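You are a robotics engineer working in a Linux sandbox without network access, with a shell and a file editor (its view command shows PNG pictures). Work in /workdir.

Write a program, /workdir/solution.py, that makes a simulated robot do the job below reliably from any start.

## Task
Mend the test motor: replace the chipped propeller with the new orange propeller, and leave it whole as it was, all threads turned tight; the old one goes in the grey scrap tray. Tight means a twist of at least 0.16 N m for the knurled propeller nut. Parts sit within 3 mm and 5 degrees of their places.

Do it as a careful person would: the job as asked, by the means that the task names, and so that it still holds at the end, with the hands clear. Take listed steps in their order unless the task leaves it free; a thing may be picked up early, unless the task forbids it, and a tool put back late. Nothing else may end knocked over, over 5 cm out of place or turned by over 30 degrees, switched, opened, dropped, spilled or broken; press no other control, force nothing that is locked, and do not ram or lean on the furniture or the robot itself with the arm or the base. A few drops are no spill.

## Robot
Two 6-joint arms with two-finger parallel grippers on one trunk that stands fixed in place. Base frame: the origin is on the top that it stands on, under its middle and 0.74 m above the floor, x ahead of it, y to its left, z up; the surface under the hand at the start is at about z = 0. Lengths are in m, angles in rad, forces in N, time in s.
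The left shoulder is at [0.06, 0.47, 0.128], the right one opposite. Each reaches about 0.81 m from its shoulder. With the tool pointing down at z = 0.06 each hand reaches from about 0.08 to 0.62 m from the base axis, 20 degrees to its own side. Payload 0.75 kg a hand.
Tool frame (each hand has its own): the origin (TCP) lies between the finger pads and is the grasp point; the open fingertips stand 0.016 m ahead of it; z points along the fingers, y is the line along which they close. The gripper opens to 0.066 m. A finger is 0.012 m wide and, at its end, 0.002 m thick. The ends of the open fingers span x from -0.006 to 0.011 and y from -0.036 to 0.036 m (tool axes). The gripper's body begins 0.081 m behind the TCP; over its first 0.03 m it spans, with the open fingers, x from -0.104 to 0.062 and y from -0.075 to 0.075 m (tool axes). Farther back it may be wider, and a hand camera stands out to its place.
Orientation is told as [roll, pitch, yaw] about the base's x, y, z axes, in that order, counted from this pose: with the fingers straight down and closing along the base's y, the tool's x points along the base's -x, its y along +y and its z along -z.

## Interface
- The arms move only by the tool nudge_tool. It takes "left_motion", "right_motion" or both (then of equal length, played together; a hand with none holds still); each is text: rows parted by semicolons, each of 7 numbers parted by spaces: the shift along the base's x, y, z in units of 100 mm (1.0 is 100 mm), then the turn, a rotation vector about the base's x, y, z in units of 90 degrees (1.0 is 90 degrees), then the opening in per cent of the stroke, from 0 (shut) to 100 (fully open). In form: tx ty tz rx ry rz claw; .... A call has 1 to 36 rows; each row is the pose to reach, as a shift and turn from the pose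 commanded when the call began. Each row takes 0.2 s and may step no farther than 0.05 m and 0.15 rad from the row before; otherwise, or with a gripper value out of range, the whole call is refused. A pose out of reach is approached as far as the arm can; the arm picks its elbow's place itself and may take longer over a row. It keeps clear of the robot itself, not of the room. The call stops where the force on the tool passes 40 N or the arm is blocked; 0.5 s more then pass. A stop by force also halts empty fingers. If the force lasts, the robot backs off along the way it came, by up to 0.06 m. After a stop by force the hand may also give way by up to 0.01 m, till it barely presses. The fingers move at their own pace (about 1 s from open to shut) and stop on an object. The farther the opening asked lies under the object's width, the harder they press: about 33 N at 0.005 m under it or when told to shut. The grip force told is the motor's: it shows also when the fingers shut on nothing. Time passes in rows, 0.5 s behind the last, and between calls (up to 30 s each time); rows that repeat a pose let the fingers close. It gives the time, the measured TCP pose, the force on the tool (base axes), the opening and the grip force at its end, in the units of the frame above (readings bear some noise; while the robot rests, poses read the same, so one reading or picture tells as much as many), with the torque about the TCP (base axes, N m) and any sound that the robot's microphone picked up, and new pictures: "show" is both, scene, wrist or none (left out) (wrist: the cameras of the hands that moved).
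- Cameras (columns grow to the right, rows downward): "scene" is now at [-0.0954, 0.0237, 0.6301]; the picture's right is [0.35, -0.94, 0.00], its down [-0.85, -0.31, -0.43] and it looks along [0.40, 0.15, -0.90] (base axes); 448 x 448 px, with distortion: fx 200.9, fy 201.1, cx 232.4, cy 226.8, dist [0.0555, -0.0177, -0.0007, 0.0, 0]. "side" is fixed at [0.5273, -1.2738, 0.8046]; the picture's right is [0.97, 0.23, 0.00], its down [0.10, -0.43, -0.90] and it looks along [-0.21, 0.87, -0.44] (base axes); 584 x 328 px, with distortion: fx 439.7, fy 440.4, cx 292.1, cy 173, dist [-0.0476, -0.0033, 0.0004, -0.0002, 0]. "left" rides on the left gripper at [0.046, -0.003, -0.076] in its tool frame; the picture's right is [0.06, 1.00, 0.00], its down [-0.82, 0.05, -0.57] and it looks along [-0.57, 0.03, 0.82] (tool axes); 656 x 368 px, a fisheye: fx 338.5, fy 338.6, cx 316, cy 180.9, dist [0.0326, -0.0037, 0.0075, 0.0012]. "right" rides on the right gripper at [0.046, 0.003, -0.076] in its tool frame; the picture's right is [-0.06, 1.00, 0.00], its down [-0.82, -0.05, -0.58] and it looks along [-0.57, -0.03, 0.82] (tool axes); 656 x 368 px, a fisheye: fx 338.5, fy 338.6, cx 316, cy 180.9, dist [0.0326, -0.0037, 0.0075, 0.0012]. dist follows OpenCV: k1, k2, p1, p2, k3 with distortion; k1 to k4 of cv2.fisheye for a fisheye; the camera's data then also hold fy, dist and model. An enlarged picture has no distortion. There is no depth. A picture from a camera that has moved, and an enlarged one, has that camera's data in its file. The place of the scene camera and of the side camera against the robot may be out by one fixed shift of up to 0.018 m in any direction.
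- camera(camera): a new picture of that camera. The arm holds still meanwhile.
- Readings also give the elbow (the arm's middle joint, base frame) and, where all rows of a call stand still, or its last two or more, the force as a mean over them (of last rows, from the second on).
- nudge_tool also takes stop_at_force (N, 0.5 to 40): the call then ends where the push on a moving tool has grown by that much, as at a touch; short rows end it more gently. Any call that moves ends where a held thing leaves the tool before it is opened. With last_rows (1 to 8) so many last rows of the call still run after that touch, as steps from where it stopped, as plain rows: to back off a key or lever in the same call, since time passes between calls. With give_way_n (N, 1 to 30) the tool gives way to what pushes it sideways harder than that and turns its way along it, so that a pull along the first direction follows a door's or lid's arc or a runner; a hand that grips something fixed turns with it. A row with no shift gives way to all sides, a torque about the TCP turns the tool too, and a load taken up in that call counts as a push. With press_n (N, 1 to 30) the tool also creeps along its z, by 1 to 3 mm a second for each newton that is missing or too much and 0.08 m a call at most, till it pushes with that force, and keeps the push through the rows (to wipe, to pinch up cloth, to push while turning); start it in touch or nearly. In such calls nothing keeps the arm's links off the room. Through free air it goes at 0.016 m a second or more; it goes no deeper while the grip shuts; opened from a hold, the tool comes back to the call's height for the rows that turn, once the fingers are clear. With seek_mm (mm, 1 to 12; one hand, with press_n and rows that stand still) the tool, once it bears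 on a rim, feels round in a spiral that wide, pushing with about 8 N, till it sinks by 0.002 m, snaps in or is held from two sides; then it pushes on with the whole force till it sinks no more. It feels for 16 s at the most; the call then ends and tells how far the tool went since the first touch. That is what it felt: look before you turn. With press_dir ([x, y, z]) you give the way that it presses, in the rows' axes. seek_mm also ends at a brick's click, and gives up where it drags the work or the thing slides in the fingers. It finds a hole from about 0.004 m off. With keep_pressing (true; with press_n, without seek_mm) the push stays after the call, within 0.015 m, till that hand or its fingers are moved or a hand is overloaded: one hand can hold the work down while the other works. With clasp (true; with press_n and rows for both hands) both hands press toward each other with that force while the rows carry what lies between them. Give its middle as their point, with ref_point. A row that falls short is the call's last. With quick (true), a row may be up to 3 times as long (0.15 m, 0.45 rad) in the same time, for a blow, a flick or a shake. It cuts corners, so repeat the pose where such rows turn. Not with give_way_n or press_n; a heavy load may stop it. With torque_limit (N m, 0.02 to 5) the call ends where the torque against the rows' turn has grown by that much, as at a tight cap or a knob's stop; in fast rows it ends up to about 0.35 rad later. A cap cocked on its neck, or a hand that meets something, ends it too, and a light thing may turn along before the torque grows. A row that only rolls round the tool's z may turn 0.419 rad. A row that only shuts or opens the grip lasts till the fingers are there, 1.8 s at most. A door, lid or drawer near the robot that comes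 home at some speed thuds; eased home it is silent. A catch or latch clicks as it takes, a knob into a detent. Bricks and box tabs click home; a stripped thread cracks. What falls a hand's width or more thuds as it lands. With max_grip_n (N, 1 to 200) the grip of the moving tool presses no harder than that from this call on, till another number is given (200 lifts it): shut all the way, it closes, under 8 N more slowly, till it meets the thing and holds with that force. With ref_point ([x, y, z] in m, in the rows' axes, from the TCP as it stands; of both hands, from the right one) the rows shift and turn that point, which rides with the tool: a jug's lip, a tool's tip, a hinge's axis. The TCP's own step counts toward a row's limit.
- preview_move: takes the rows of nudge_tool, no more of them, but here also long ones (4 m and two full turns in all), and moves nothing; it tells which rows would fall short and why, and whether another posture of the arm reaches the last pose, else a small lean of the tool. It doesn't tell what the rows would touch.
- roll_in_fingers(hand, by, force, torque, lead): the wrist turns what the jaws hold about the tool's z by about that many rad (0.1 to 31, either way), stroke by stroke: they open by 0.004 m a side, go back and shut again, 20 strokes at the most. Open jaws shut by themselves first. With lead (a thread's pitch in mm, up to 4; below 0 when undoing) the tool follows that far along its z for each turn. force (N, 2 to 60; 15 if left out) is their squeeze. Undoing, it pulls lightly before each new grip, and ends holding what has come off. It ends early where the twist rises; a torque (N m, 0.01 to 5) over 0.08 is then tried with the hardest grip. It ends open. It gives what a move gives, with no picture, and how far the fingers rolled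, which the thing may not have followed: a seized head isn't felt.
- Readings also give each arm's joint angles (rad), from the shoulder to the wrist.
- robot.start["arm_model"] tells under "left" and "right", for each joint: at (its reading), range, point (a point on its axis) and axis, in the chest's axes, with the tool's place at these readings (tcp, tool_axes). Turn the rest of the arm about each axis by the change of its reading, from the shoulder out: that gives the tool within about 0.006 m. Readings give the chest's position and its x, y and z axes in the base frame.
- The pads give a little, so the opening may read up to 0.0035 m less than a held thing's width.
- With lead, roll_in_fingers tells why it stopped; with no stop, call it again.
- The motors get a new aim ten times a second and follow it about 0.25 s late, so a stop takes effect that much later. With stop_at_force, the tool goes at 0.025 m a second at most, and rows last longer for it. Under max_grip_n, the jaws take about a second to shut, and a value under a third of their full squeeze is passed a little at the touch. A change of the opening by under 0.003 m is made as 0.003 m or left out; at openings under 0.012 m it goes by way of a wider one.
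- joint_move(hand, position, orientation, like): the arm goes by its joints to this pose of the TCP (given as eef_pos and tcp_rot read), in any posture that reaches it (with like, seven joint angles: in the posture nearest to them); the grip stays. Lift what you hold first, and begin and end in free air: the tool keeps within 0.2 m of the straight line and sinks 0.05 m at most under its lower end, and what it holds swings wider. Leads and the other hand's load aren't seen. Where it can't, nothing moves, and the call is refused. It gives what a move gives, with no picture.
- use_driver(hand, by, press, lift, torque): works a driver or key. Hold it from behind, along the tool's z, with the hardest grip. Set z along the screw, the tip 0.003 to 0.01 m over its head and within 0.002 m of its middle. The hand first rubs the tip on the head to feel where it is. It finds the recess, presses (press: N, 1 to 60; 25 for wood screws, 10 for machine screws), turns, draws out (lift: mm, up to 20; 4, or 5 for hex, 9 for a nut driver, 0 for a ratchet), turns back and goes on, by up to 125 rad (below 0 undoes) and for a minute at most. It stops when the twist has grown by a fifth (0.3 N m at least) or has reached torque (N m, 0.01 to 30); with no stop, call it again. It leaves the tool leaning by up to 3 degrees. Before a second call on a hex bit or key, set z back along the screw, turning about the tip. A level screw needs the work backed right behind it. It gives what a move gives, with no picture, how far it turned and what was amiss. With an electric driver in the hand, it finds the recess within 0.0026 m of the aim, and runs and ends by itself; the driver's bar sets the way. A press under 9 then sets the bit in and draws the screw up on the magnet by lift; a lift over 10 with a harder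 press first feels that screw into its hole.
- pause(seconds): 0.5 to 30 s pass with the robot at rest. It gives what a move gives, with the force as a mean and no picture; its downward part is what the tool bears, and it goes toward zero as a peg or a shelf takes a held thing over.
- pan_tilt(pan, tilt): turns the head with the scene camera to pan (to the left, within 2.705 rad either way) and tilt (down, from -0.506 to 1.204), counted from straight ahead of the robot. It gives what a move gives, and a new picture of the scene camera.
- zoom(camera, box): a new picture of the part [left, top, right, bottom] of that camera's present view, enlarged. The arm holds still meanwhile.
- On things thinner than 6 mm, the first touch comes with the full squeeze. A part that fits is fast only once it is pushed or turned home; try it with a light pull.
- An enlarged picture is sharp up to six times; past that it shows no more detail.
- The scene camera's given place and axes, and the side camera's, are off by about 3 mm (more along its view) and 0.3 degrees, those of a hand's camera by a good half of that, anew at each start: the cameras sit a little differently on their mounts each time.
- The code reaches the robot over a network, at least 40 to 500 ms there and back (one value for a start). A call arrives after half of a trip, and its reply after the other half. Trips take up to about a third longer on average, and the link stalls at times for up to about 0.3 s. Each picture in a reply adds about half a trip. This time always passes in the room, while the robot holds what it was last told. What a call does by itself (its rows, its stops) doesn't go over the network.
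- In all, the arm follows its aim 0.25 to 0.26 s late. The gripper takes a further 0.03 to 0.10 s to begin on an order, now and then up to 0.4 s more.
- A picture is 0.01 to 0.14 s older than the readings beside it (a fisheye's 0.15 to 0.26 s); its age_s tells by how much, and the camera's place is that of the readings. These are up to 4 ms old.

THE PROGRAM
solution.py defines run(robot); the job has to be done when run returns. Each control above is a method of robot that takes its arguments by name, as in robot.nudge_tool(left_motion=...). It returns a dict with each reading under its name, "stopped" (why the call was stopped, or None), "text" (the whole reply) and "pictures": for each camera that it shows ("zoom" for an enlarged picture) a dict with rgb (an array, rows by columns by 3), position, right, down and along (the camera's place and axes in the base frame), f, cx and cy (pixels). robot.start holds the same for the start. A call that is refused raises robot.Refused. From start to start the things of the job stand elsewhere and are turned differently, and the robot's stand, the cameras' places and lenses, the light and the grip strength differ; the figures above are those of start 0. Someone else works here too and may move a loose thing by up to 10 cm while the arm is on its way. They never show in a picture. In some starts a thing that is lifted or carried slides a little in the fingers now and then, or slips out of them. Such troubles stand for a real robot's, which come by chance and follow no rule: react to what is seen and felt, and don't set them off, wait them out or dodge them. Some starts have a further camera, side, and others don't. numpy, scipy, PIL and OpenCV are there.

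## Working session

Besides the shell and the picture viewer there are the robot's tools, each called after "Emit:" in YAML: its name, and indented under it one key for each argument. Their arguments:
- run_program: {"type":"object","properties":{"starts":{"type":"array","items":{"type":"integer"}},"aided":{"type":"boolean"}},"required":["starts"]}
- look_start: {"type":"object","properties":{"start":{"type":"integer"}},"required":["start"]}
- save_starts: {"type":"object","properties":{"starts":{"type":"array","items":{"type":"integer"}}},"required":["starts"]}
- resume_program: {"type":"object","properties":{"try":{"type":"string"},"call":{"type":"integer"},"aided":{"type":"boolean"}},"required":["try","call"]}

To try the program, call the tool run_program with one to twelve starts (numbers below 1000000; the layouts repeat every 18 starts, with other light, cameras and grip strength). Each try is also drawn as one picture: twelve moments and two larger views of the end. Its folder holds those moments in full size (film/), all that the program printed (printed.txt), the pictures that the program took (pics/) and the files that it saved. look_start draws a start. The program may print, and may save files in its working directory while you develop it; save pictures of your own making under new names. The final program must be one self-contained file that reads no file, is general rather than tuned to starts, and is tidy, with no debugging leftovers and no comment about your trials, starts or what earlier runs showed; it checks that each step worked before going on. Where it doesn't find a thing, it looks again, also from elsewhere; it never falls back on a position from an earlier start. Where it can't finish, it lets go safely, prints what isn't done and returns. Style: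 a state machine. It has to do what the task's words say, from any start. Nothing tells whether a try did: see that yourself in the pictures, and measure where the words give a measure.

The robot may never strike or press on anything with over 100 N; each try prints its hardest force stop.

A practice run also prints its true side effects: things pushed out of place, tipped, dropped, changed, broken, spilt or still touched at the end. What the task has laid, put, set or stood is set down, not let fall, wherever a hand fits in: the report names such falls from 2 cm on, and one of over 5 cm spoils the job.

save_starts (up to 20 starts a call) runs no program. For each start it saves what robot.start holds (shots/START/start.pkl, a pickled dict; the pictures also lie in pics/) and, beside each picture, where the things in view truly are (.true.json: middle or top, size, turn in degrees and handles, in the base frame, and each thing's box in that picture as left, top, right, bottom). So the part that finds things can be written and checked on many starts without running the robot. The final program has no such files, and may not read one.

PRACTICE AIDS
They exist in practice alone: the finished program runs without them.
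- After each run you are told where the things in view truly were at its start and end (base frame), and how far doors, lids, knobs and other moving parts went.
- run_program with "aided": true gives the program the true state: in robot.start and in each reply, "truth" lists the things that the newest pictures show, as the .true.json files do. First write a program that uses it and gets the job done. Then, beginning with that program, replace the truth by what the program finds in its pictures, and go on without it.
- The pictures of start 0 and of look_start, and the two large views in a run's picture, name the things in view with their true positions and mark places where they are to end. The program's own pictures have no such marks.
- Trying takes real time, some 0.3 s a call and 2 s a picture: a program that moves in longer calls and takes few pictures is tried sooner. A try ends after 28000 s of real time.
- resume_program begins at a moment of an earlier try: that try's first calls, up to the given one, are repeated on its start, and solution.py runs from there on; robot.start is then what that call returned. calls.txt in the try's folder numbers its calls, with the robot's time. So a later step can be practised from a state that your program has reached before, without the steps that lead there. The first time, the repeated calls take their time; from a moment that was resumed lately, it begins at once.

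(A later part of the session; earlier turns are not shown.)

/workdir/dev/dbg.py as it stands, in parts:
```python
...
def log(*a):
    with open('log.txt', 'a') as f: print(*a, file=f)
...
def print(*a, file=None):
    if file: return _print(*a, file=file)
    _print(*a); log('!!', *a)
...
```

```bash
cd /workdir; awk '/PICK_UP new/,/PICK_UP washer/' runs/042_start110/log.txt | cut -c1-170 | head -60
```

```text
== 11 t=331.3 PICK_UP new propeller [motorsta [376. 106.  61.] -44 0] [orangpro [288. 234.   6.] 177 0] [whitecon [230.  37.  24.] -161 0] [chipppro [223. -84.  10.] 166 
    grip 332.5 47.0 46.6 tcp [232.9 -82.2 189.8] F [ 0.8 -2.8 -2.4]
    approach [306.  229.3   0. ] [11.3 34.4]
    creep [-0.2 -0.1 -0.9]
    look 337.7 True [14.8  3.3 -2.4] [0.7 2.5 1.2] tcp [186.6 210.  143.5]
    find new propeller [305.9 229.4  12. ] d [-0.1  0.1 -0. ] 0.96 tint 0.47 0.37
    blades 177.2 0.8
    approach [305.9 229.4   0. ] [371.5  34.4]
    creep [ 0.1  0.  -0.7]
    look 342.2 True [16.3  3.5 -1.2] [-0.   1.8  2.2] tcp [300.2 228.4  42.7]
    find new propeller [311.4 226.6  12. ] d [ 5.5 -2.8  0. ] 0.0 tint 1.39 0.85
!! PICK_UP (new propeller): it is not where it was
    creep [0.1 0.  1. ]
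== 12 t=347.6 SEARCH new propeller [motorsta [376. 106.  61.] -44 0] [orangpro [369. 252.   6.] 177 0] [whitecon [230.  37.  24.] -161 0] [chipppro [223. -84.  10.] 166 0
    find new propeller [386.6 246.3  12. ] d [ 0.7 16.9  0. ] 0.99 tint 0.52 0.44
    find new propeller [386.7 246.3  12. ] d [  0.8 -23.1   0. ] 0.98 tint 0.52 0.43
    likely [array([386.6, 246.3,   0. ]), array([386.7, 246.3,   0. ])]
    approach [386.6 246.3   0. ] [191.5   0. ]
    creep [-0.3  0.1 -0.8]
    look 360.0 True [13.9 -4.   1.6] [-2.3  1.7  0.4] tcp [399.1 242.6 152.8]
    find new propeller [385.7 246.8  12. ] d [-1.   0.5 -0. ] 0.98 tint 0.50 0.56
    blades 177.4 0.59
    approach [385.7 246.8   0. ] [191.7   0. ]
== 13 t=360.0 PICK_UP new propeller [motorsta [376. 106.  61.] -44 0] [orangpro [369. 252.   6.] 177 0] [whitecon [230.  37.  24.] -161 0] [chipppro [223. -84.  10.] 166 
    approach [385.7 246.8   0. ] [191.7   0. ]
    creep [-0.2  0.1 -0.8]
    look 364.9 True [14.  -3.9  1.7] [-2.3  1.8  0.5] tcp [401.  250.9 149.5]
    find new propeller [385.6 246.5  12. ] d [-0.  -0.3 -0. ] 0.97 tint 0.51 0.58
    blades 177.4 0.64
    approach [385.6 246.5   0. ] [191.7   0. ]
    creep [-1.2 -0.1 -1.7]
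    look 368.6 True [14.4 -2.8  1.7] [-2.   1.6  1.4] tcp [382.1 246.7  40.8]
    find new propeller [385.7 246.6  12. ] d [0.  0.1 0. ] 0.99 tint 0.39 0.18
    settle 369.9 [ 0.6 -0.1  0.3]
    slide 372.4 True [0.1 0.4 0.2] z 22.2 F [ 1.7 -2.8  2.8]
    settle 374.9 [-0.4  0.   1. ]
    grip 376.9 0.0 23.6 tcp [382.5 246.6  19.9] F [ 0.3 -1.1  0.7]
== 14 t=380.0 PUT_ON new propeller [motorsta [376. 106.  61.] -44 0] [orangpro [367. 251. 172.] 176 1] [whitecon [230.  37.  24.] -161 0] [chipppro [223. -84.  10.] 166 0
    settle 382.0 [ 1.7 -0.7  0.1]
    look 383.1 True [14.3 -2.   2.2] [-2.   2.3 -0. ] tcp [397.2 150.1 185.6]
    find new propeller [399.1 148.  179. ] d [-0.7 -0.4  1.3] 0.97 tint 0.38 0.19
    blades 134.8 0.57
    tilt [-0.1  0.1 -0.2] 0.5
    hold True [2.7 0.7 6.6] 14.2
    tip [392.1 100.9] d [ 0.1 -0.1] 0.94
    settle 386.6 [0.3 0.8 0.5]
    creep [-0.4  0.3 -1.8]
    look 387.7 True [14.8 -2.   2.3] [-1.7  2.4  0.1] tcp [390.  102.4 148.4]
    find new propeller [391.7 100.5 141.8] d [-0.2  0.1  0. ] 0.96 tint 0.39 0.19
    blades 136.2 0.57
    tilt [-0.1  0.  -0.2] 0.6
    hold True [2.5 0.8 6.6] 13.9
    settle 389.1 [-0.  -0.2  0.1]
    slide 392.4 True [0.1 0.  0.5] z 135.1 F [ 4.2 -5.9  3.4]
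    slide 409.7 False [-0.  0. -1.] z 96.6 F [ 5.3 -5.4 12.5]
    grip 410.9 41.0 40.6 tcp [390.3 103.1  96.4] F [ 3.6 -4.4  1.1]
    grip 412.1 47.0 46.6 tcp [390.5 102.9  95.8] F [ 4.2 -5.2  0.9]
    settle 414.1 [ 0.8 -1.  -0.9]
    creep [ 0.2 -0.1  0.8]
    look 415.2 True [14.6 -1.6  2.1] [-1.8  2.4 -0. ] tcp [388.8 103.7 166.5]
```

Emit:
run_program:
  starts: [111,112,113,114,115,116,117,118,119,120,121,122]
  aided: true

```text
start 111: the program ran to its end; ended at 997 s after 617 calls; force stops 0; side effects: none; picture: runs/043_start111/film.png
truly, at the start (base frame, m): motor test stand middle [0.255, 0.153, 0.061], turned -86.0 degrees; orange propeller middle [0.361, 0.317, 0.006], turned 153.0 degrees; white spinner cone middle [0.255, 0.153, 0.115], turned -86.0 degrees; chipped propeller middle [0.254, 0.163, 0.083], turned -86.0 degrees; scrap top [0.226, -0.038, 0.004], turned -87.0 degrees; white plug middle [0.324, -0.447, 0.006], turned -90.0 degrees; red plug middle [0.328, -0.493, 0.006], turned -90.0 degrees; purple hard-case pack middle [0.422, -0.625, 0.028], turned -90.0 degrees; white plug middle [0.324, -0.343, 0.006], turned -90.0 degrees; white lead middle [0.229, -0.395, 0.002]; yellow plug middle [0.305, -0.29, 0.006], turned -90.0 degrees; yellow supply lead middle [0.266, -0.251, 0.003]
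truly, at the end (base frame, m): motor test stand middle [0.25, 0.157, 0.061], turned -87.0 degrees; orange propeller middle [0.25, 0.156, 0.083], turned -87.0 degrees; white spinner cone middle [0.25, 0.157, 0.115], turned 106.0 degrees; chipped propeller middle [0.237, -0.044, 0.01], turned -179.0 degrees; scrap top [0.227, -0.042, 0.004], turned -89.0 degrees; white plug middle [0.324, -0.447, 0.006], turned -90.0 degrees; red plug middle [0.328, -0.493, 0.006], turned -90.0 degrees; purple hard-case pack middle [0.422, -0.625, 0.028], turned -90.0 degrees; white plug middle [0.324, -0.343, 0.006], turned -90.0 degrees; white lead middle [0.229, -0.395, 0.002]; yellow plug middle [0.305, -0.29, 0.006], turned -90.0 degrees; yellow supply lead middle [0.266, -0.251, 0.003]
PICK_UP (spinner): it is not where it was
PICK_UP (spinner): the fingers met something
The motor is mended.

start 112: the program ran to its end; ended at 965 s after 593 calls; force stops 0; side effects: none; picture: runs/043_start112/film.png
truly, at the start (base frame, m): motor test stand middle [0.431, 0.086, 0.061], turned -88.0 degrees; orange propeller middle [0.457, 0.284, 0.006], turned -99.0 degrees; white spinner cone middle [0.431, 0.086, 0.115], turned -88.0 degrees; chipped propeller middle [0.431, 0.096, 0.083], turned -88.0 degrees; scrap top [0.287, -0.06, 0.004], turned -97.0 degrees; grey scrap tray middle [0.287, -0.06, 0.011], turned -97.0 degrees; yellow supply lead middle [0.316, -0.251, 0.003]; yellow plug middle [0.355, -0.29, 0.006], turned -90.0 degrees; white plug middle [0.374, -0.343, 0.006], turned -90.0 degrees; leaflet middle [0.636, -0.004, 0.133], turned -87.0 degrees; white lead middle [0.279, -0.395, 0.002]
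truly, at the end (base frame, m): motor test stand middle [0.423, 0.092, 0.061], turned -89.0 degrees; orange propeller middle [0.422, 0.092, 0.083], turned 91.0 degrees; white spinner cone middle [0.423, 0.092, 0.115], turned -101.0 degrees; chipped propeller middle [0.295, -0.063, 0.01], turned 173.0 degrees; scrap top [0.287, -0.06, 0.004], turned -97.0 degrees; white lead middle [0.279, -0.395, 0.002]; white plug middle [0.374, -0.447, 0.006], turned -90.0 degrees; red plug middle [0.378, -0.493, 0.006], turned -90.0 degrees; white plug middle [0.374, -0.343, 0.006], turned -90.0 degrees; yellow plug middle [0.355, -0.29, 0.006], turned -90.0 degrees; yellow supply lead middle [0.316, -0.251, 0.003]; purple hard-case pack middle [0.472, -0.625, 0.028], turned -90.0 degrees
PICK_UP (washer): it is not where it was
SCREW_ON (nut): the motor does not show where it was
The motor is mended.

start 113: the program ran to its end; ended at 979 s after 646 calls; force stops 0; side effects: none; picture: runs/043_start113/film.png
truly, at the start (base frame, m): motor test stand middle [0.388, 0.048, 0.061], turned -82.0 degrees; orange propeller middle [0.255, 0.214, 0.006], turned 178.0 degrees; white spinner cone middle [0.388, 0.048, 0.115], turned -82.0 degrees; chipped propeller middle [0.386, 0.058, 0.083], turned -82.0 degrees; scrap top [0.194, -0.119, 0.004], turned -84.0 degrees; grey scrap tray middle [0.194, -0.119, 0.011], turned -84.0 degrees; yellow supply lead middle [0.266, -0.25, 0.003]; yellow plug middle [0.305, -0.29, 0.006], turned -90.0 degrees; leaflet middle [0.597, 0.072, 0.133], turned -92.0 degrees; white plug middle [0.325, -0.343, 0.006], turned -90.0 degrees; white lead middle [0.229, -0.395, 0.002]; white plug middle [0.325, -0.447,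 0.006], turned -90.0 degrees
truly, at the end (base frame, m): motor test stand middle [0.388, 0.048, 0.061], turned -82.0 degrees; orange propeller middle [0.388, 0.048, 0.083], turned -83.0 degrees; white spinner cone middle [0.388, 0.048, 0.115], turned -80.0 degrees; chipped propeller middle [0.205, -0.121, 0.01], turned -172.0 degrees; scrap top [0.195, -0.119, 0.004], turned -84.0 degrees; white plug middle [0.325, -0.447, 0.006], turned -90.0 degrees; white lead middle [0.229, -0.395, 0.002]; red plug middle [0.328, -0.493, 0.006], turned -90.0 degrees; white plug middle [0.325, -0.343, 0.006], turned -90.0 degrees; yellow plug middle [0.305, -0.29, 0.006], turned -90.0 degrees; yellow supply lead middle [0.266, -0.25, 0.003]; purple hard-case pack middle [0.422, -0.625, 0.028], turned -90.0 degrees; grey scrap tray middle [0.195, -0.119, 0.011], turned -84.0 degrees
The motor is mended.

start 114: the program ran to its end; ended at 786 s after 569 calls; force stops 0; side effects: none; picture: runs/043_start114/film.png
truly, at the start (base frame, m): motor test stand middle [0.289, 0.057, 0.061], turned -107.0 degrees; orange propeller middle [0.254, 0.212, 0.006], turned 178.0 degrees; white spinner cone middle [0.289, 0.057, 0.115], turned -107.0 degrees; chipped propeller middle [0.292, 0.067, 0.083], turned -107.0 degrees; scrap top [0.272, -0.092, 0.004], turned -94.0 degrees; grey scrap tray middle [0.272, -0.092, 0.011], turned -94.0 degrees; yellow supply lead middle [0.316, -0.251, 0.003]; yellow plug middle [0.355, -0.29, 0.006], turned -90.0 degrees; white plug middle [0.374, -0.343, 0.006], turned -90.0 degrees; leaflet middle [0.629, 0.174, 0.133], turned -85.0 degrees; white lead middle [0.279, -0.395, 0.002]
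truly, at the end (base frame, m): motor test stand middle [0.289, 0.057, 0.061], turned -107.0 degrees; orange propeller middle [0.289, 0.058, 0.083], turned -107.0 degrees; white spinner cone middle [0.289, 0.057, 0.115], turned -105.0 degrees; chipped propeller middle [0.268, -0.092, 0.01], turned 177.0 degrees; scrap top [0.272, -0.092, 0.004], turned -94.0 degrees; white lead middle [0.279, -0.395, 0.002]; white plug middle [0.374, -0.447, 0.006], turned -90.0 degrees; red plug middle [0.378, -0.493, 0.006], turned -90.0 degrees; white plug middle [0.374, -0.343, 0.006], turned -90.0 degrees; yellow plug middle [0.355, -0.29, 0.006], turned -90.0 degrees; yellow supply lead middle [0.316, -0.251, 0.003]; purple hard-case pack middle [0.472, -0.625, 0.028], turned -90.0 degrees; grey scrap tray middle [0.272, -0.092, 0.011], turned -94.0 degrees
PICK_UP (nut): a move was stopped (stopped in row 6 (left hand): the held thing left the tool; the commanded pose is now the measured one)
The motor is mended.

start 115: the program ran to its end; ended at 731 s after 588 calls; force stops 0; side effects: none; picture: runs/043_start115/film.png
truly, at the start (base frame, m): motor test stand middle [0.315, 0.146, 0.061], turned -25.0 degrees; orange propeller middle [0.296, 0.281, 0.006], turned -6.0 degrees; white spinner cone middle [0.315, 0.146, 0.115], turned -25.0 degrees; chipped propeller middle [0.306, 0.151, 0.083], turned -25.0 degrees; scrap top [0.201, -0.063, 0.004], turned -83.0 degrees; purple hard-case pack middle [0.422, -0.575, 0.028], turned -90.0 degrees; red plug middle [0.328, -0.443, 0.006], turned -90.0 degrees; white plug middle [0.324, -0.397, 0.006], turned -90.0 degrees; white plug middle [0.324, -0.293, 0.006], turned -90.0 degrees;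 white lead middle [0.229, -0.345, 0.002]; yellow plug middle [0.305, -0.24, 0.006], turned -90.0 degrees; yellow supply lead middle [0.266, -0.201, 0.003]; leaflet middle [0.561, 0.04, 0.133], turned -88.0 degrees
truly, at the end (base frame, m): motor test stand middle [0.314, 0.147, 0.061], turned -26.0 degrees; orange propeller middle [0.313, 0.146, 0.083], turned 153.0 degrees; white spinner cone middle [0.314, 0.147, 0.115], turned -25.0 degrees; chipped propeller middle [0.212, -0.064, 0.01], turned -173.0 degrees; scrap top [0.201, -0.063, 0.004], turned -83.0 degrees; purple hard-case pack middle [0.422, -0.575, 0.028], turned -90.0 degrees; red plug middle [0.328, -0.443, 0.006], turned -90.0 degrees; white plug middle [0.324, -0.397, 0.006], turned -90.0 degrees; white plug middle [0.324, -0.293, 0.006], turned -90.0 degrees; white lead middle [0.229, -0.345, 0.002]; yellow plug middle [0.305, -0.24, 0.006], turned -90.0 degrees; yellow supply lead middle [0.266, -0.201, 0.003]
PICK_UP (washer): it is not where it was
The motor is mended.

start 116: the program ran to its end; ended at 766 s after 570 calls; force stops 0; side effects: none; picture: runs/043_start116/film.png
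truly, at the start (base frame, m): motor test stand middle [0.369, 0.073, 0.061], turned -64.0 degrees; orange propeller middle [0.24, 0.244, 0.006], turned -21.0 degrees; white spinner cone middle [0.369, 0.073, 0.115], turned -64.0 degrees; chipped propeller middle [0.365, 0.082, 0.083], turned -64.0 degrees; scrap top [0.245, -0.111, 0.004], turned -83.0 degrees; grey scrap tray middle [0.245, -0.111, 0.011], turned -83.0 degrees; yellow supply lead middle [0.316, -0.25, 0.003]; leaflet middle [0.632, 0.106, 0.133], turned -88.0 degrees; yellow plug middle [0.355, -0.29, 0.006], turned -90.0 degrees; white plug middle [0.375, -0.343, 0.006], turned -90.0 degrees; white lead middle [0.279, -0.395, 0.002]
truly, at the end (base frame, m): motor test stand middle [0.368, 0.074, 0.061], turned -64.0 degrees; orange propeller middle [0.367, 0.075, 0.083], turned 116.0 degrees; white spinner cone middle [0.368, 0.074, 0.115], turned -59.0 degrees; chipped propeller middle [0.257, -0.114, 0.01], turned -171.0 degrees; scrap top [0.245, -0.111, 0.004], turned -83.0 degrees; white lead middle [0.279, -0.395, 0.002]; white plug middle [0.375, -0.447, 0.006], turned -90.0 degrees; red plug middle [0.378, -0.493, 0.006], turned -90.0 degrees; white plug middle [0.375, -0.343, 0.006], turned -90.0 degrees; yellow plug middle [0.355, -0.29, 0.006], turned -90.0 degrees; yellow supply lead middle [0.316, -0.25, 0.003]; purple hard-case pack middle [0.472, -0.625, 0.028], turned -90.0 degrees; grey scrap tray middle [0.245, -0.111, 0.011], turned -83.0 degrees
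The motor is mended.

start 117: the program ran to its end; ended at 729 s after 584 calls; force stops 0; side effects: none; picture: runs/043_start117/film.png
truly, at the start (base frame, m): motor test stand middle [0.444, 0.047, 0.061], turned -98.0 degrees; orange propeller middle [0.198, 0.113, 0.006], turned 167.0 degrees; white spinner cone middle [0.444, 0.047, 0.115], turned -98.0 degrees; chipped propeller middle [0.446, 0.056, 0.083], turned -98.0 degrees; scrap top [0.294, -0.122, 0.004], turned -88.0 degrees; grey scrap tray middle [0.294, -0.122, 0.011], turned -88.0 degrees; yellow supply lead middle [0.316, -0.25, 0.003]; yellow plug middle [0.355, -0.29, 0.006], turned -90.0 degrees; white plug middle [0.375, -0.343, 0.006], turned -90.0 degrees; leaflet middle [0.653, 0.069, 0.133], turned -90.0 degrees; white lead middle [0.279, -0.395, 0.002]; white plug middle [0.375, -0.447, 0.006], turned -90.0 degrees
truly, at the end (base frame, m): motor test stand middle [0.444, 0.047, 0.061], turned -98.0 degrees; orange propeller middle [0.445, 0.047, 0.083], turned -98.0 degrees; white spinner cone middle [0.444, 0.047, 0.115], turned -55.0 degrees; chipped propeller middle [0.304, -0.128, 0.01], turned -173.0 degrees; scrap top [0.293, -0.12, 0.004], turned -88.0 degrees; white lead middle [0.279, -0.395, 0.002]; white plug middle [0.375, -0.447, 0.006], turned -90.0 degrees; red plug middle [0.378, -0.493, 0.006], turned -90.0 degrees; white plug middle [0.375, -0.343, 0.006], turned -90.0 degrees; yellow plug middle [0.355, -0.29, 0.006], turned -90.0 degrees; yellow supply lead middle [0.316, -0.25, 0.003]; purple hard-case pack middle [0.472, -0.625, 0.028], turned -90.0 degrees; grey scrap tray middle [0.293, -0.12, 0.011], turned -88.0 degrees
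PICK_UP (spinner): it is not where it was
The motor is mended.

start 118: the program ran to its end; ended at 834 s after 573 calls; force stops 0; side effects: none; picture: runs/043_start118/film.png
truly, at the start (base frame, m): motor test stand middle [0.344, 0.117, 0.061], turned -66.0 degrees; orange propeller middle [0.254, 0.319, 0.006], turned -39.0 degrees; white spinner cone middle [0.344, 0.117, 0.115], turned -66.0 degrees; chipped propeller middle [0.34, 0.126, 0.083], turned -66.0 degrees; scrap top [0.23, -0.069, 0.004], turned -72.0 degrees; grey scrap tray middle [0.23, -0.069, 0.011], turned -72.0 degrees; leaflet middle [0.566, 0.057, 0.133], turned -88.0 degrees; yellow supply lead middle [0.266, -0.251, 0.003]; yellow plug middle [0.305, -0.29, 0.006], turned -90.0 degrees; white plug middle [0.324, -0.343, 0.006], turned -90.0 degrees
truly, at the end (base frame, m): motor test stand middle [0.342, 0.118, 0.061], turned -67.0 degrees; orange propeller middle [0.343, 0.118, 0.083], turned 114.0 degrees; white spinner cone middle [0.342, 0.118, 0.115], turned -82.0 degrees; chipped propeller middle [0.241, -0.068, 0.01], turned -161.0 degrees; scrap top [0.23, -0.069, 0.004], turned -72.0 degrees; white plug middle [0.324, -0.447, 0.006], turned -90.0 degrees; white lead middle [0.229, -0.395, 0.002]; white plug middle [0.324, -0.343, 0.006], turned -90.0 degrees; red plug middle [0.328, -0.493, 0.006], turned -90.0 degrees; yellow plug middle [0.305, -0.29, 0.006], turned -90.0 degrees; yellow supply lead middle [0.266, -0.251, 0.003]; purple hard-case pack middle [0.422, -0.625, 0.028], turned -90.0 degrees
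The motor is mended.

start 119: the program ran to its end; ended at 882 s after 553 calls; force stops 0; side effects: none; picture: runs/043_start119/film.png
truly, at the start (base frame, m): motor test stand middle [0.344, 0.16, 0.061], turned -71.0 degrees; orange propeller middle [0.367, 0.332, 0.006], turned -1.0 degrees; white spinner cone middle [0.344, 0.16, 0.115], turned -71.0 degrees; chipped propeller middle [0.341, 0.169, 0.083], turned -71.0 degrees; scrap top [0.292, 0.012, 0.004], turned -91.0 degrees; purple hard-case pack middle [0.472, -0.525, 0.028], turned -90.0 degrees; red plug middle [0.378, -0.393, 0.006], turned -90.0 degrees; white plug middle [0.374, -0.347, 0.006], turned -90.0 degrees; white lead middle [0.279, -0.295, 0.002]; white plug middle [0.374, -0.243, 0.006], turned -90.0 degrees; yellow plug middle [0.355, -0.19, 0.006], turned -90.0 degrees; yellow supply lead middle [0.316, -0.151, 0.003]; green receiver battery middle [0.358, -0.85, 0.015], turned -6.0 degrees; leaflet middle [0.623, 0.198, 0.133], turned -91.0 degrees; orange receiver middle [0.258, -0.85, 0.009], turned -170.0 degrees; grey scrap tray middle [0.292, 0.012, 0.011], turned -91.0 degrees
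truly, at the end (base frame, m): motor test stand middle [0.336, 0.164, 0.061], turned -73.0 degrees; orange propeller middle [0.336, 0.165, 0.083], turned 108.0 degrees; white spinner cone middle [0.336, 0.164, 0.115], turned -59.0 degrees; chipped propeller middle [0.3, 0.009, 0.01], turned 178.0 degrees; scrap top [0.292, 0.012, 0.004], turned -91.0 degrees; purple hard-case pack middle [0.472, -0.525, 0.028], turned -90.0 degrees; red plug middle [0.378, -0.393, 0.006], turned -90.0 degrees; white plug middle [0.374, -0.347, 0.006], turned -90.0 degrees; white lead middle [0.279, -0.295, 0.002]; white plug middle [0.374, -0.243, 0.006], turned -90.0 degrees; yellow plug middle [0.355, -0.19, 0.006], turned -90.0 degrees; yellow supply lead middle [0.316, -0.151, 0.003]; green receiver battery middle [0.358, -0.85, 0.015], turned -6.0 degrees; orange receiver middle [0.258, -0.85, 0.009], turned -170.0 degrees
The motor is mended.

start 120: the program ran to its end; ended at 757 s after 559 calls; force stops 0; side effects: none; picture: runs/043_start120/film.png
truly, at the start (base frame, m): motor test stand middle [0.375, 0.141, 0.061], turned -92.0 degrees; orange propeller middle [0.365, 0.355, 0.006], turned -48.0 degrees; white spinner cone middle [0.375, 0.141, 0.115], turned -92.0 degrees; chipped propeller middle [0.375, 0.151, 0.083], turned -92.0 degrees; scrap top [0.229, -0.085, 0.004], turned -66.0 degrees; white plug middle [0.374, -0.447, 0.006], turned -90.0 degrees; red plug middle [0.378, -0.493, 0.006], turned -90.0 degrees; white plug middle [0.374, -0.343, 0.006], turned -90.0 degrees; white lead middle [0.279, -0.395, 0.002]; purple hard-case pack middle [0.472, -0.625, 0.028], turned -90.0 degrees; yellow plug middle [0.355, -0.29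, 0.006], turned -90.0 degrees; yellow supply lead middle [0.316, -0.251, 0.003]
truly, at the end (base frame, m): motor test stand middle [0.374, 0.142, 0.061], turned -92.0 degrees; orange propeller middle [0.375, 0.142, 0.083], turned 88.0 degrees; white spinner cone middle [0.374, 0.142, 0.115], turned -99.0 degrees; chipped propeller middle [0.24, -0.083, 0.01], turned -155.0 degrees; scrap top [0.229, -0.085, 0.004], turned -66.0 degrees; white plug middle [0.374, -0.447, 0.006], turned -90.0 degrees; red plug middle [0.378, -0.493, 0.006], turned -90.0 degrees; white plug middle [0.374, -0.343, 0.006], turned -90.0 degrees; white lead middle [0.279, -0.395, 0.002]; purple hard-case pack middle [0.472, -0.625, 0.028], turned -90.0 degrees; yellow plug middle [0.355, -0.29, 0.006], turned -90.0 degrees; yellow supply lead middle [0.316, -0.251, 0.003]
The motor is mended.

start 121: the program ran to its end; ended at 778 s after 602 calls; force stops 0; side effects: none; picture: runs/043_start121/film.png
truly, at the start (base frame, m): motor test stand middle [0.326, 0.129, 0.061], turned -97.0 degrees; orange propeller middle [0.274, 0.304, 0.006], turned 30.0 degrees; white spinner cone middle [0.326, 0.129, 0.115], turned -97.0 degrees; chipped propeller middle [0.327, 0.139, 0.083], turned -97.0 degrees; scrap top [0.277, -0.07, 0.004], turned -73.0 degrees; grey scrap tray middle [0.277, -0.07, 0.011], turned -73.0 degrees; yellow supply lead middle [0.316, -0.251, 0.003]; yellow plug middle [0.355, -0.29, 0.006], turned -90.0 degrees; leaflet middle [0.618, 0.117, 0.133], turned -87.0 degrees; white plug middle [0.374, -0.343, 0.006], turned -90.0 degrees; white lead middle [0.279, -0.395, 0.002]
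truly, at the end (base frame, m): motor test stand middle [0.326, 0.13, 0.061], turned -97.0 degrees; orange propeller middle [0.326, 0.13, 0.083], turned 83.0 degrees; white spinner cone middle [0.326, 0.13, 0.115], turned 116.0 degrees; chipped propeller middle [0.287, -0.072, 0.01], turned -162.0 degrees; scrap top [0.277, -0.07, 0.004], turned -73.0 degrees; white lead middle [0.279, -0.395, 0.002]; white plug middle [0.374, -0.447, 0.006], turned -90.0 degrees; red plug middle [0.378, -0.493, 0.006], turned -90.0 degrees; white plug middle [0.374, -0.343, 0.006], turned -90.0 degrees; yellow plug middle [0.355, -0.29, 0.006], turned -90.0 degrees; yellow supply lead middle [0.316, -0.251, 0.003]; purple hard-case pack middle [0.472, -0.625, 0.028], turned -90.0 degrees
The motor is mended.

start 122: the program ran to its end; ended at 772 s after 637 calls; force stops 0; side effects: none; picture: runs/043_start122/film.png
truly, at the start (base frame, m): motor test stand middle [0.411, 0.073, 0.061], turned -110.0 degrees; orange propeller middle [0.337, 0.238, 0.006], turned -176.0 degrees; white spinner cone middle [0.411, 0.073, 0.115], turned -110.0 degrees; chipped propeller middle [0.414, 0.082, 0.083], turned -110.0 degrees; scrap top [0.285, -0.098, 0.004], turned -77.0 degrees; grey scrap tray middle [0.285, -0.098, 0.011], turned -77.0 degrees; yellow supply lead middle [0.316, -0.25, 0.003]; yellow plug middle [0.355, -0.29, 0.006], turned -90.0 degrees; leaflet middle [0.624, -0.004, 0.133], turned -88.0 degrees; white plug middle [0.375, -0.343, 0.006], turned -90.0 degrees; white lead middle [0.279, -0.395, 0.002]; white plug middle [0.375, -0.447, 0.006], turned -90.0 degrees
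truly, at the end (base frame, m): motor test stand middle [0.411, 0.073, 0.061], turned -110.0 degrees; orange propeller middle [0.411, 0.072, 0.083], turned -110.0 degrees; white spinner cone middle [0.411, 0.073, 0.115], turned -99.0 degrees; chipped propeller middle [0.276, -0.105, 0.01], turned 14.0 degrees; scrap top [0.285, -0.098, 0.004], turned -77.0 degrees; white lead middle [0.279, -0.395, 0.002]; white plug middle [0.375, -0.447, 0.006], turned -90.0 degrees; red plug middle [0.378, -0.493, 0.006], turned -90.0 degrees; white plug middle [0.375, -0.343, 0.006], turned -90.0 degrees; yellow plug middle [0.355, -0.29, 0.006], turned -90.0 degrees; yellow supply lead middle [0.316, -0.25, 0.003]; purple hard-case pack middle [0.472, -0.625, 0.028], turned -90.0 degrees; grey scrap tray middle [0.285, -0.098, 0.011], turned -77.0 degrees
PICK_UP (nut): it is not where it was
SEARCH (nut): it cannot be found
The motor is mended.
```

```bash
cd /workdir; cat > dev/st.sh <<'E'
#!/bin/bash
# st.sh RUN from to [width]
awk -v a=$2 -v b=$3 '/^== /{n=$2} n>=a && n<=b' /workdir/runs/$1/log.txt | grep -v creep | sed 's/motorsta/ST/; s/orangpro/NEW/; s/whitecon/SP/; s/chipppro/OLD/; s/thickwas/WA/; s/knurlnut/NU/; s/  */ /g' | cut -c1-${4:-230}
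E
chmod +x dev/st.sh; grep -E '^(==|!!)' runs/043_start111/log.txt | cut -c1-50 | tail -14; dev/st.sh 043_start111 18 23
```

```text
== 15 t=586.6 PICK_UP nut [motorsta [254. 154.  61
== 16 t=619.9 PUT_ON nut [motorsta [254. 154.  61.
== 17 t=652.5 SCREW_ON nut [motorsta [254. 154.  6
== 18 t=803.1 PICK_UP spinner [motorsta [250. 157.
!! PICK_UP (spinner): it is not where it was
== 19 t=833.5 SEARCH spinner [motorsta [250. 157. 
== 20 t=860.5 PICK_UP spinner [motorsta [250. 157.
!! PICK_UP (spinner): the fingers met something
== 21 t=890.7 PICK_UP spinner [motorsta [250. 157.
== 22 t=925.1 PUT_ON spinner [motorsta [250. 157. 
== 23 t=956.6 SNAP_ON spinner [motorsta [250. 157.
== 24 t=986.4 INSPECT  [motorsta [250. 157.  61.] 
== 25 t=995.7 DONE  [motorsta [250. 157.  61.] -87
!! The motor is mended.
== 18 t=803.1 PICK_UP spinner [ST [250. 157. 61.] -87 0] [NEW [250. 156. 83.] -87 0] [SP [410. 112. 24.] -7 0] [OLD [236. -40. 10.] -178 0] [WA [250. 156. 93.] -87 0] [NU [250. 157. 104.] 38 0]
 grip 805.9 61.0 61.4 tcp [267.7 155.1 166.4] F [-0.1 -0.1 -2. ]
 approach [426.6 107.5 0. ] [160.4 0. ]
 look 822.8 True [17.5 -5.2 0.3] [ 1.7 -1.1 2.2] tcp [437.7 102.6 146.7]
 find spinner [426.8 106.9 48. ] d [ 0.3 -0.6 0. ] 0.92 tint 0.77 0.47
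 approach [426.8 106.9 -0. ] [160.4 0. ]
 look 827.7 True [18.2 -5.7 0.3] [ 1.6 -1.1 1.7] tcp [424.6 106.3 78.8]
 look 827.7 True [18.2 -5.6 0.3] [ 1.6 -1.1 1.7] tcp [424.6 106.4 78.8]
 find spinner [428.9 116.9 48. ] d [ 2. 10. 0.] 0.23 tint 0.77 0.47
!! PICK_UP (spinner): it is not where it was
== 19 t=833.5 SEARCH spinner [ST [250. 157. 61.] -87 0] [NEW [250. 156. 83.] -87 0] [SP [338. 45. 24.] -6 0] [OLD [236. -40. 10.] -178 0] [WA [250. 156. 93.] -87 0] [NU [250. 157. 104.] 38 0]
 find spinner [356.1 40.4 48. ] d [ 9.3 13.5 -0. ] 0.88 tint 0.77 0.47
 find spinner [356.1 40.4 48. ] d [ 9.3 -26.5 -0. ] 0.9 tint 0.77 0.47
 find spinner [356.1 40.4 48. ] d [-30.7 13.5 -0. ] 0.88 tint 0.77 0.47
 find spinner [408.5 -19.2 48. ] d [-18.4 -6.1 0. ] 0.53 tint 0.77 0.47
 likely [array([356.1, 40.4, 0. ]), array([356.1, 40.4, 0. ]), array([356.1, 40.4, 0. ])]
 approach [356.1 40.4 0. ] [297.9 0. ]
 look 853.8 True [17.2 -4.9 0.4] [ 1.4 -1.6 2.2] tcp [348.9 53.2 151.3]
 find spinner [355.1 39.6 48. ] d [-1. -0.8 0. ] 0.98 tint 0.77 0.47
 approach [355.1 39.6 0. ] [343.8 0. ]
== 20 t=860.5 PICK_UP spinner [ST [250. 157. 61.] -87 0] [NEW [250. 156. 83.] -87 0] [SP [338. 45. 24.] -6 0] [OLD [236. -40. 10.] -178 0] [WA [250. 156. 93.] -87 0] [NU [250. 157. 104.] 38 0]
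 approach [355.1 39.6 0. ] [343.8 0. ]
 look 866.2 True [17.1 -5.6 0.6] [ 1.5 -1.6 2.1] tcp [341.4 42.7 152.9]
 find spinner [355.3 40. 48. ] d [0.3 0.4 0. ] 0.97 tint 0.77 0.47
 approach [355.3 40. 0. ] [343.8 0. ]
 look 871.1 True [16.7 -6. 0.6] [ 1.4 -1.5 1.7] tcp [357.5 39.3 78.7]
 look 871.1 True [16.7 -6.1 0.5] [ 1.4 -1.4 1.7] tcp [357.5 39.2 78.6]
 find spinner [355.3 40.1 48. ] d [-0.1 0. 0. ] 0.94 tint 0.77 0.47
 settle 871.1 [0.7 0. 0. ]
 slide 885.7 False [-1.3 -0.2 -3. ] z 25.4 F [ 0.3 3.9 12.4]
!! PICK_UP (spinner): the fingers met something
== 21 t=890.7 PICK_UP spinner [ST [250. 157. 61.] -87 0] [NEW [250. 156. 83.] -87 0] [SP [338. 45. 24.] -6 0] [OLD [236. -43. 10.] -178 0] [WA [250. 156. 93.] -87 0] [NU [250. 157. 104.] 38 0]
 approach [355.3 40. 0. ] [343.8 0. ]
 look 895.1 True [17.1 -5.3 0.7] [ 1.5 -1.5 2.1] tcp [341.4 44.8 152.6]
 find spinner [355.4 40. 48. ] d [0. 0. 0.] 0.98 tint 0.77 0.47
 approach [355.4 40. -0. ] [343.8 0. ]
 look 900.0 True [16.7 -6.2 0.6] [ 1.5 -1.4 1.7] tcp [356.1 37.5 77.3]
 look 900.0 True [16.8 -6.2 0.4] [ 1.5 -1.4 1.7] tcp [356.2 37.5 77.1]
 find spinner [355.3 40.1 48. ] d [-0.1 0. 0. ] 0.97 tint 0.77 0.47
 settle 902.9 [0.4 0.8 2.2]
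 slide 915.6 True [-0.1 0.2 -0.4] z 22.8 F [ 5.2 -7.2 11.3]
 settle 919.1 [ 0.2 -0.6 1. ]
 grip 921.6 0.0 37.6 tcp [358.5 39.3 19.1] F [ 2.7 -3.2 2.8]
== 22 t=925.1 PUT_ON spinner [ST [250. 157. 61.] -87 0] [NEW [250. 156. 83.] -87 0] [SP [338. 44. 190.] -5 0] [OLD [237. -44. 10.] -179 0] [WA [250. 156. 93.] -87 0] [NU [250. 157. 104.] 38 0]
 settle 929.7 [ 0. -0.2 -0.2]
 look 931.1 True [20.1 -5.8 2.4] [ 1.2 -1.3 1.9] tcp [223.1 168.6 187. ]
 find spinner [221.8 166.9 215.9] d [-1.6 1.3 -0. ] 0.83 tint 0.77 0.47
 hold True [ 1.8 1.6 -28.9] -16.1
 tip [266.7 152.4] d [ 0.3 -0.1] 0.98
 settle 935.9 [ 1. -0.5 1.7]
 look 937.3 True [19.5 -6.1 1.6] [ 1.4 -1.4 1.7] tcp [266.5 154.6 147.5]
 find spinner [265.2 152.9 176.3] d [-0. 0.5 -0. ] 0.79 tint 0.77 0.47
 hold True [ 1.3 1.6 -28.8] -16.1
 settle 939.4 [0.2 0.3 0.3]
 slide 942.9 True [ 0.3 -0.7 -0.5] z 136.7 F [ 1.3 -1.7 3.2]
 slide 949.9 True [-0.1 -0.2 0.2] z 111.0 F [1.7 0.3 4.5]
 grip 951.5 55.0 55.4 tcp [267.9 153.8 110.8] F [-1.3 3.2 -0.9]
 grip 953.0 61.0 61.4 tcp [267.9 153.4 110.9] F [-2.2 1.4 -1.4]
 settle 955.2 [-0.2 1.1 -2.4]
 look 956.6 True [19.7 -5.4 1.4] [ 1.4 -1.3 1.8] tcp [266.9 155. 168.1]
 look 956.6 True [20. -5.4 1.5] [ 1.4 -1.2 1.8] tcp [267.2 155. 168.2]
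 find spinner [267. 152.2 140.4] d [ 0.3 -0.1 1.4] 0.67 tint 0.77 0.47
 find nut [261. 153.2 113.5] d [-5.7 0.9 2. ] 0.0 tint 0.94 0.88
 plate [266.8 152.4] 93.2 0.37
 blades 93.0 0.5
== 23 t=956.6 SNAP_ON spinner [ST [250. 157. 61.] -87 0] [NEW [250. 156. 83.] -87 0] [SP [250. 157. 116.] 105 0] [OLD [237. -44. 10.] -179 0] [WA [250. 156. 93.] -87 0] [NU [250. 157. 104.] 38 0]
 settle 956.6 [-0.7 0.3 -3.2]
 look 956.6 True [19.4 -5.9 1.4] [ 1.4 -1.3 1.8] tcp [266.6 154.5 168.1]
 find spinner [266.7 152.7 139. ] d [0. 0.3 0. ] 0.74 tint 0.94 0.88
 grip 962.1 16.0 15.6 tcp [267.4 153.4 170.1] F [ 0.8 -0.1 -1.2]
 settle 963.3 [-0.7 -0.1 0.1]
 slide 971.5 True [-0.4 -0.4 -0.5] z 151.9 F [ 2. -0.9 3.4]
 SOUND 979.7 heard: snap {'heard': 'snap'}
 STOP 982.0 nudge_tool stopped in row 4 (left hand): the held thing left the tool; the commanded pose is now the measured one
 press 982.0 None tcp [264.8 158.3 157.2] F [ 2. -4.4 2.3] 15.6
 grip 985.1 61.0 61.3 tcp [265. 158.6 157.3] F [ 1.6 -3.3 0.1]
```

```bash
cd /workdir; grep -E '^(==|!!)' runs/043_start112/log.txt | cut -c1-60 | tail -16; awk '/SCREW_ON nut/{c++} c==1' runs/043_start112/log.txt | grep -v creep | head -75 | tail -50 | cut -c1-200; echo; grep -E '^(==|!!)' runs/043_start122/log.txt | cut -c1-60 | tail -14; dev/st.sh 043_start122 15 17
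```

```text
!! PICK_UP (washer): it is not where it was
== 14 t=518.8 SEARCH washer [motorsta [431.  86.  61.] -88 0
== 15 t=530.7 PICK_UP washer [motorsta [431.  86.  61.] -88 
== 16 t=555.1 PUT_ON washer [motorsta [431.  86.  61.] -88 0
== 17 t=593.0 PICK_UP nut [motorsta [431.  86.  61.] -88 0] 
== 18 t=628.5 PUT_ON nut [motorsta [431.  86.  61.] -88 0] [
== 19 t=665.8 SCREW_ON nut [motorsta [431.  86.  61.] -88 0]
!! SCREW_ON (nut): the motor does not show where it was
== 20 t=741.9 SURVEY  [motorsta [426.  89.  61.] -89 0] [ora
== 21 t=758.8 SCREW_ON nut [motorsta [426.  89.  61.] -89 0]
== 22 t=866.1 PICK_UP spinner [motorsta [423.  92.  61.] -89
== 23 t=898.8 PUT_ON spinner [motorsta [423.  92.  61.] -89 
== 24 t=929.2 SNAP_ON spinner [motorsta [423.  92.  61.] -89
== 25 t=955.5 INSPECT  [motorsta [423.  92.  61.] -89 0] [or
== 26 t=964.6 DONE  [motorsta [423.  92.  61.] -89 0] [orang
!! The motor is mended.
== 19 t=665.8 SCREW_ON nut [motorsta [431.  86.  61.] -88 0] [orangpro [430.  87.  83.] 92 0] [whitecon [291. 164.  24.] -111 0] [chipppro [295. -63.  10.] 173 0] [thickwas [430.  86.  93.] -49 0] [kn
    settle 670.2 [0.3 0.1 0.7]
    look 671.6 True [18.1 -4.8  2.7] [-1.5  1.1 -3.1] tcp [445.2  84.4 150. ]
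    tip [447.1  81.6] d [-0.1 -0.1] 0.98
    slide 677.9 True [1.  0.2 2.1] z 122.9 F [ 3.3 -4.4  4. ]
    look 679.4 True [18.  -5.   2.3] [-1.5  1.1 -3. ] tcp [445.9  81.2 122. ]
    tip [447.2  81.5] d [ 0.1 -0.2] 0.94
    onshaft 118.8 0.81
    settle 683.2 [-0.5 -0.1  0.1]
    grip 685.7 0.0 24.9 tcp [448.2  82.  122.7] F [ 3.9 -2.8 -0.3]
    roll 692.2 -2.85 -2.843 T 0.0 tcp [447.3  82.2 121.6] F [-1.8  1.5 -0.8] 24.9
    grip 693.8 36.0 35.8 tcp [447.4  82.2 121.2] F [ 9.8 -9.8  2.9]
    roll 697.5 2.85 2.832 T 0.03 tcp [447.1  82.2 121.5] F [-0.6  0.3 -2.2] 35.8
    look 699.1 True [18.1 -4.3  2.4] [-1.5  1.1 -3. ] tcp [447.2  82.8 121.8]
    tip [446.9  82.1] d [-0.3  0.6] 0.94
    onshaft 117.5 0.71
    settle 705.6 [ 0.3  0.  -1.3]
    grip 707.5 0.0 24.9 tcp [447.7  83.5 122.1] F [10.7 -9.6  5.6]
    roll 713.9 -2.85 -2.837 T 0.02 tcp [446.1  83.9 121.3] F [ 4.7 -4.   2.4] 24.9
    grip 715.4 36.0 35.8 tcp [446.3  83.8 121.4] F [ 1.8 -3.5  0.3]
    roll 719.1 2.85 2.833 T 0.03 tcp [446.9  83.6 122.1] F [ 0.1  0.1 -1.3] 35.8
    look 720.6 True [18.1 -4.7  2.4] [-1.5  1.1 -3. ] tcp [447.   83.2 122.3]
    tip [445.7  82.9] d [-1.2  0.8] 0.91
    onshaft 116.4 0.66
    settle 723.3 [-0.4 -0.4  0.8]
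    grip 725.2 0.0 24.9 tcp [446.2  84.6 118.2] F [ 6.2 -6.4 -0.9]
    roll 731.5 -2.85 -2.839 T 0.06 tcp [443.1  85.3 117.8] F [-7.2  5.9 -1.3] 24.9
    grip 733.1 36.0 35.8 tcp [443.6  85.1 118.2] F [-4.5  4.1 -3.9]
    roll 736.9 2.85 2.834 T 0.02 tcp [443.6  85.4 118.2] F [-0.6  0.  -2.2] 35.8
    look 738.3 True [17.6 -4.9  2.5] [-1.5  1.  -3. ] tcp [443.2  85.1 118.7]
    tip [442.8  84.3] d [-2.9  1.4] 0.67
!! SCREW_ON (nut): the motor does not show where it was
== 20 t=741.9 SURVEY  [motorsta [426.  89.  61.] -89 0] [orangpro [426.  89.  83.] 91 0] [whitecon [291. 164.  24.] -111 0] [chipppro [295. -63.  10.] 173 0] [thickwas [426.  89.  93.] -50 0] [knurlnu
    grip 745.1 66.0 65.8 tcp [443.   84.3 181.1] F [-5.1  5.3 -3.6]
    plate [439.9  83.9] 1.0 0.66
    plate [442.3  83.6] 1.3 0.77
    stance [91.3  0. ] mount [-2.9  0.4  1.2] 0.86 mat [ 223. -178.  568.  368.]
    look 758.8 True [18.1 -4.6  2.7] [-0.9  0.6 -3.2] tcp [452.2  49.1 202.2]
    plate [443.4  83.8] 1.1 0.68
    stance [91.1  0. ] mount [-2.9  0.4  1.2] 0.86 mat [ 223. -178.  571.  368.]

== 15 t=410.8 PICK_UP nut [motorsta [411.  73.  61.] -109 0]
!! PICK_UP (nut): it is not where it was
== 16 t=424.3 SEARCH nut [motorsta [411.  73.  61.] -109 0] 
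!! SEARCH (nut): it cannot be found
== 17 t=477.2 SEARCH nut [motorsta [411.  73.  61.] -109 0] 
== 18 t=485.6 PICK_UP nut [motorsta [411.  73.  61.] -109 0]
== 19 t=506.3 PUT_ON nut [motorsta [411.  73.  61.] -109 0] 
== 20 t=533.2 SCREW_ON nut [motorsta [411.  73.  61.] -109 0
== 21 t=674.2 PICK_UP spinner [motorsta [411.  73.  61.] -11
== 22 t=700.6 PUT_ON spinner [motorsta [411.  73.  61.] -110
== 23 t=728.6 SNAP_ON spinner [motorsta [411.  73.  61.] -11
== 24 t=763.8 INSPECT  [motorsta [411.  73.  61.] -110 0] [o
== 25 t=771.7 DONE  [motorsta [411.  73.  61.] -110 0] [oran
!! The motor is mended.
== 15 t=410.8 PICK_UP nut [ST [411. 73. 61.] -109 0] [NEW [411. 72. 83.] -110 0] [SP [269. 148. 24.] -13 0] [OLD [ 276. -105. 10.] 14 0] [WA [412. 72. 93.] -119 0] [NU [267. 8. 7.] 155 0]
 approach [283.4 2.4 0. ] [80.2 0. ]
 look 422.8 True [ 11.5 -18.8 3.8] [-3.3 -2.4 -0.4] tcp [279.3 -17.3 151.9]
 find nut [283.9 3.1 14. ] d [0.5 0.7 0. ] 0.0 tint 1.00 0.66
!! PICK_UP (nut): it is not where it was
== 16 t=424.3 SEARCH nut [ST [411. 73. 61.] -109 0] [NEW [411. 72. 83.] -110 0] [SP [269. 148. 24.] -13 0] [OLD [ 276. -105. 10.] 14 0] [WA [412. 72. 93.] -119 0] [NU [267. 8. 7.] 155 0]
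 find nut [285.1 1.2 14. ] d [ 1.7 -1.2 0. ] 0.97 tint 0.86 0.43
 likely [array([285.1, 1.2, 0. ])]
 approach [285.1 1.2 0. ] [80.2 0. ]
 look 436.1 True [ 11.5 -19.1 3.8] [-3.4 -2.4 -0.5] tcp [283.3 -15.6 150.1]
 find nut [284.2 2.2 14. ] d [-0.9 0.9 0. ] 0.0 tint 0.99 0.59
 look 448.7 True [ 10.5 -16.6 5.6] [-3.5 -2.9 -0.3] tcp [324.9 -1.2 226.5]
 find nut [284.3 2.5 14. ] d [0.9 0.1 0. ] 0.96 tint 0.81 0.38
 likely [array([284.3, 2.5, 0. ])]
 look 455.6 True [ 11. -18.6 2.9] [-3.6 -2.8 -0.4] tcp [264.3 37.9 216.2]
 likely []
 look 462.5 True [ 11.1 -18.6 5.6] [-3.5 -2.2 -0.2] tcp [260.8 -32. 222.5]
 likely []
 likely []
 likely []
 likely []
 likely []
 likely []
 likely []
!! SEARCH (nut): it cannot be found
== 17 t=477.2 SEARCH nut [ST [411. 73. 61.] -109 0] [NEW [411. 72. 83.] -110 0] [SP [269. 148. 24.] -13 0] [OLD [ 276. -105. 10.] 14 0] [WA [412. 72. 93.] -119 0] [NU [267. 8. 7.] 155 0]
 find nut [285.1 1.2 14. ] d [ 1.7 -1.2 0. ] 0.97 tint 0.86 0.43
 likely [array([285.1, 1.2, 0. ])]
 approach [285.1 1.2 0. ] [80.2 0. ]
 look 485.6 True [ 11.3 -18.9 3.8] [-3.4 -2.4 -0.5] tcp [283.5 -15.3 142.7]
 find nut [283.9 2.1 14. ] d [-1.2 0.9 0. ] 0.98 tint 0.99 0.55
 approach [283.9 2.1 0. ] [80.2 0. ]
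```

```bash
cd /workdir; cat > dev/t_a.py <<'E'
import glob,re,collections,numpy as np
D=collections.defaultdict(list)
for f in sorted(glob.glob('/workdir/runs/04[23]_*/log.txt')):
    n=0
    for l in open(f):
        w=l.split()
        if w and w[0]=='==': st=w[3]; pt=w[4]; n=0
        if w and w[0]=='find' and 'spinner' not in l:
            x=[float(a) for a in re.findall(r'-?\d+\.?\d*',l)]; n+=1
            D[w[1],st,pt if st!='INSPECT' else '',n if st!='SEARCH' else 0].append((x[-3],x[-2],x[-1],f[14:26]))
for k in sorted(D):
    a=np.array([d[:3] for d in D[k]])
    if len(a)>3: print(k,len(a),'score',np.sort(a[:,0])[[0,1,2,len(a)//2,-1]],'g/r',a[:,1].min(),a[:,1].max(),'b/g',a[:,2].min(),a[:,2].max())
E
python3 dev/t_a.py
```

```text
Traceback (most recent call last):
  File "/workdir/dev/t_a.py", line 7, in <module>
    if w and w[0]=='==': st=w[3]; pt=w[4]; n=0
                                     ~^^^
IndexError: list index out of range
```

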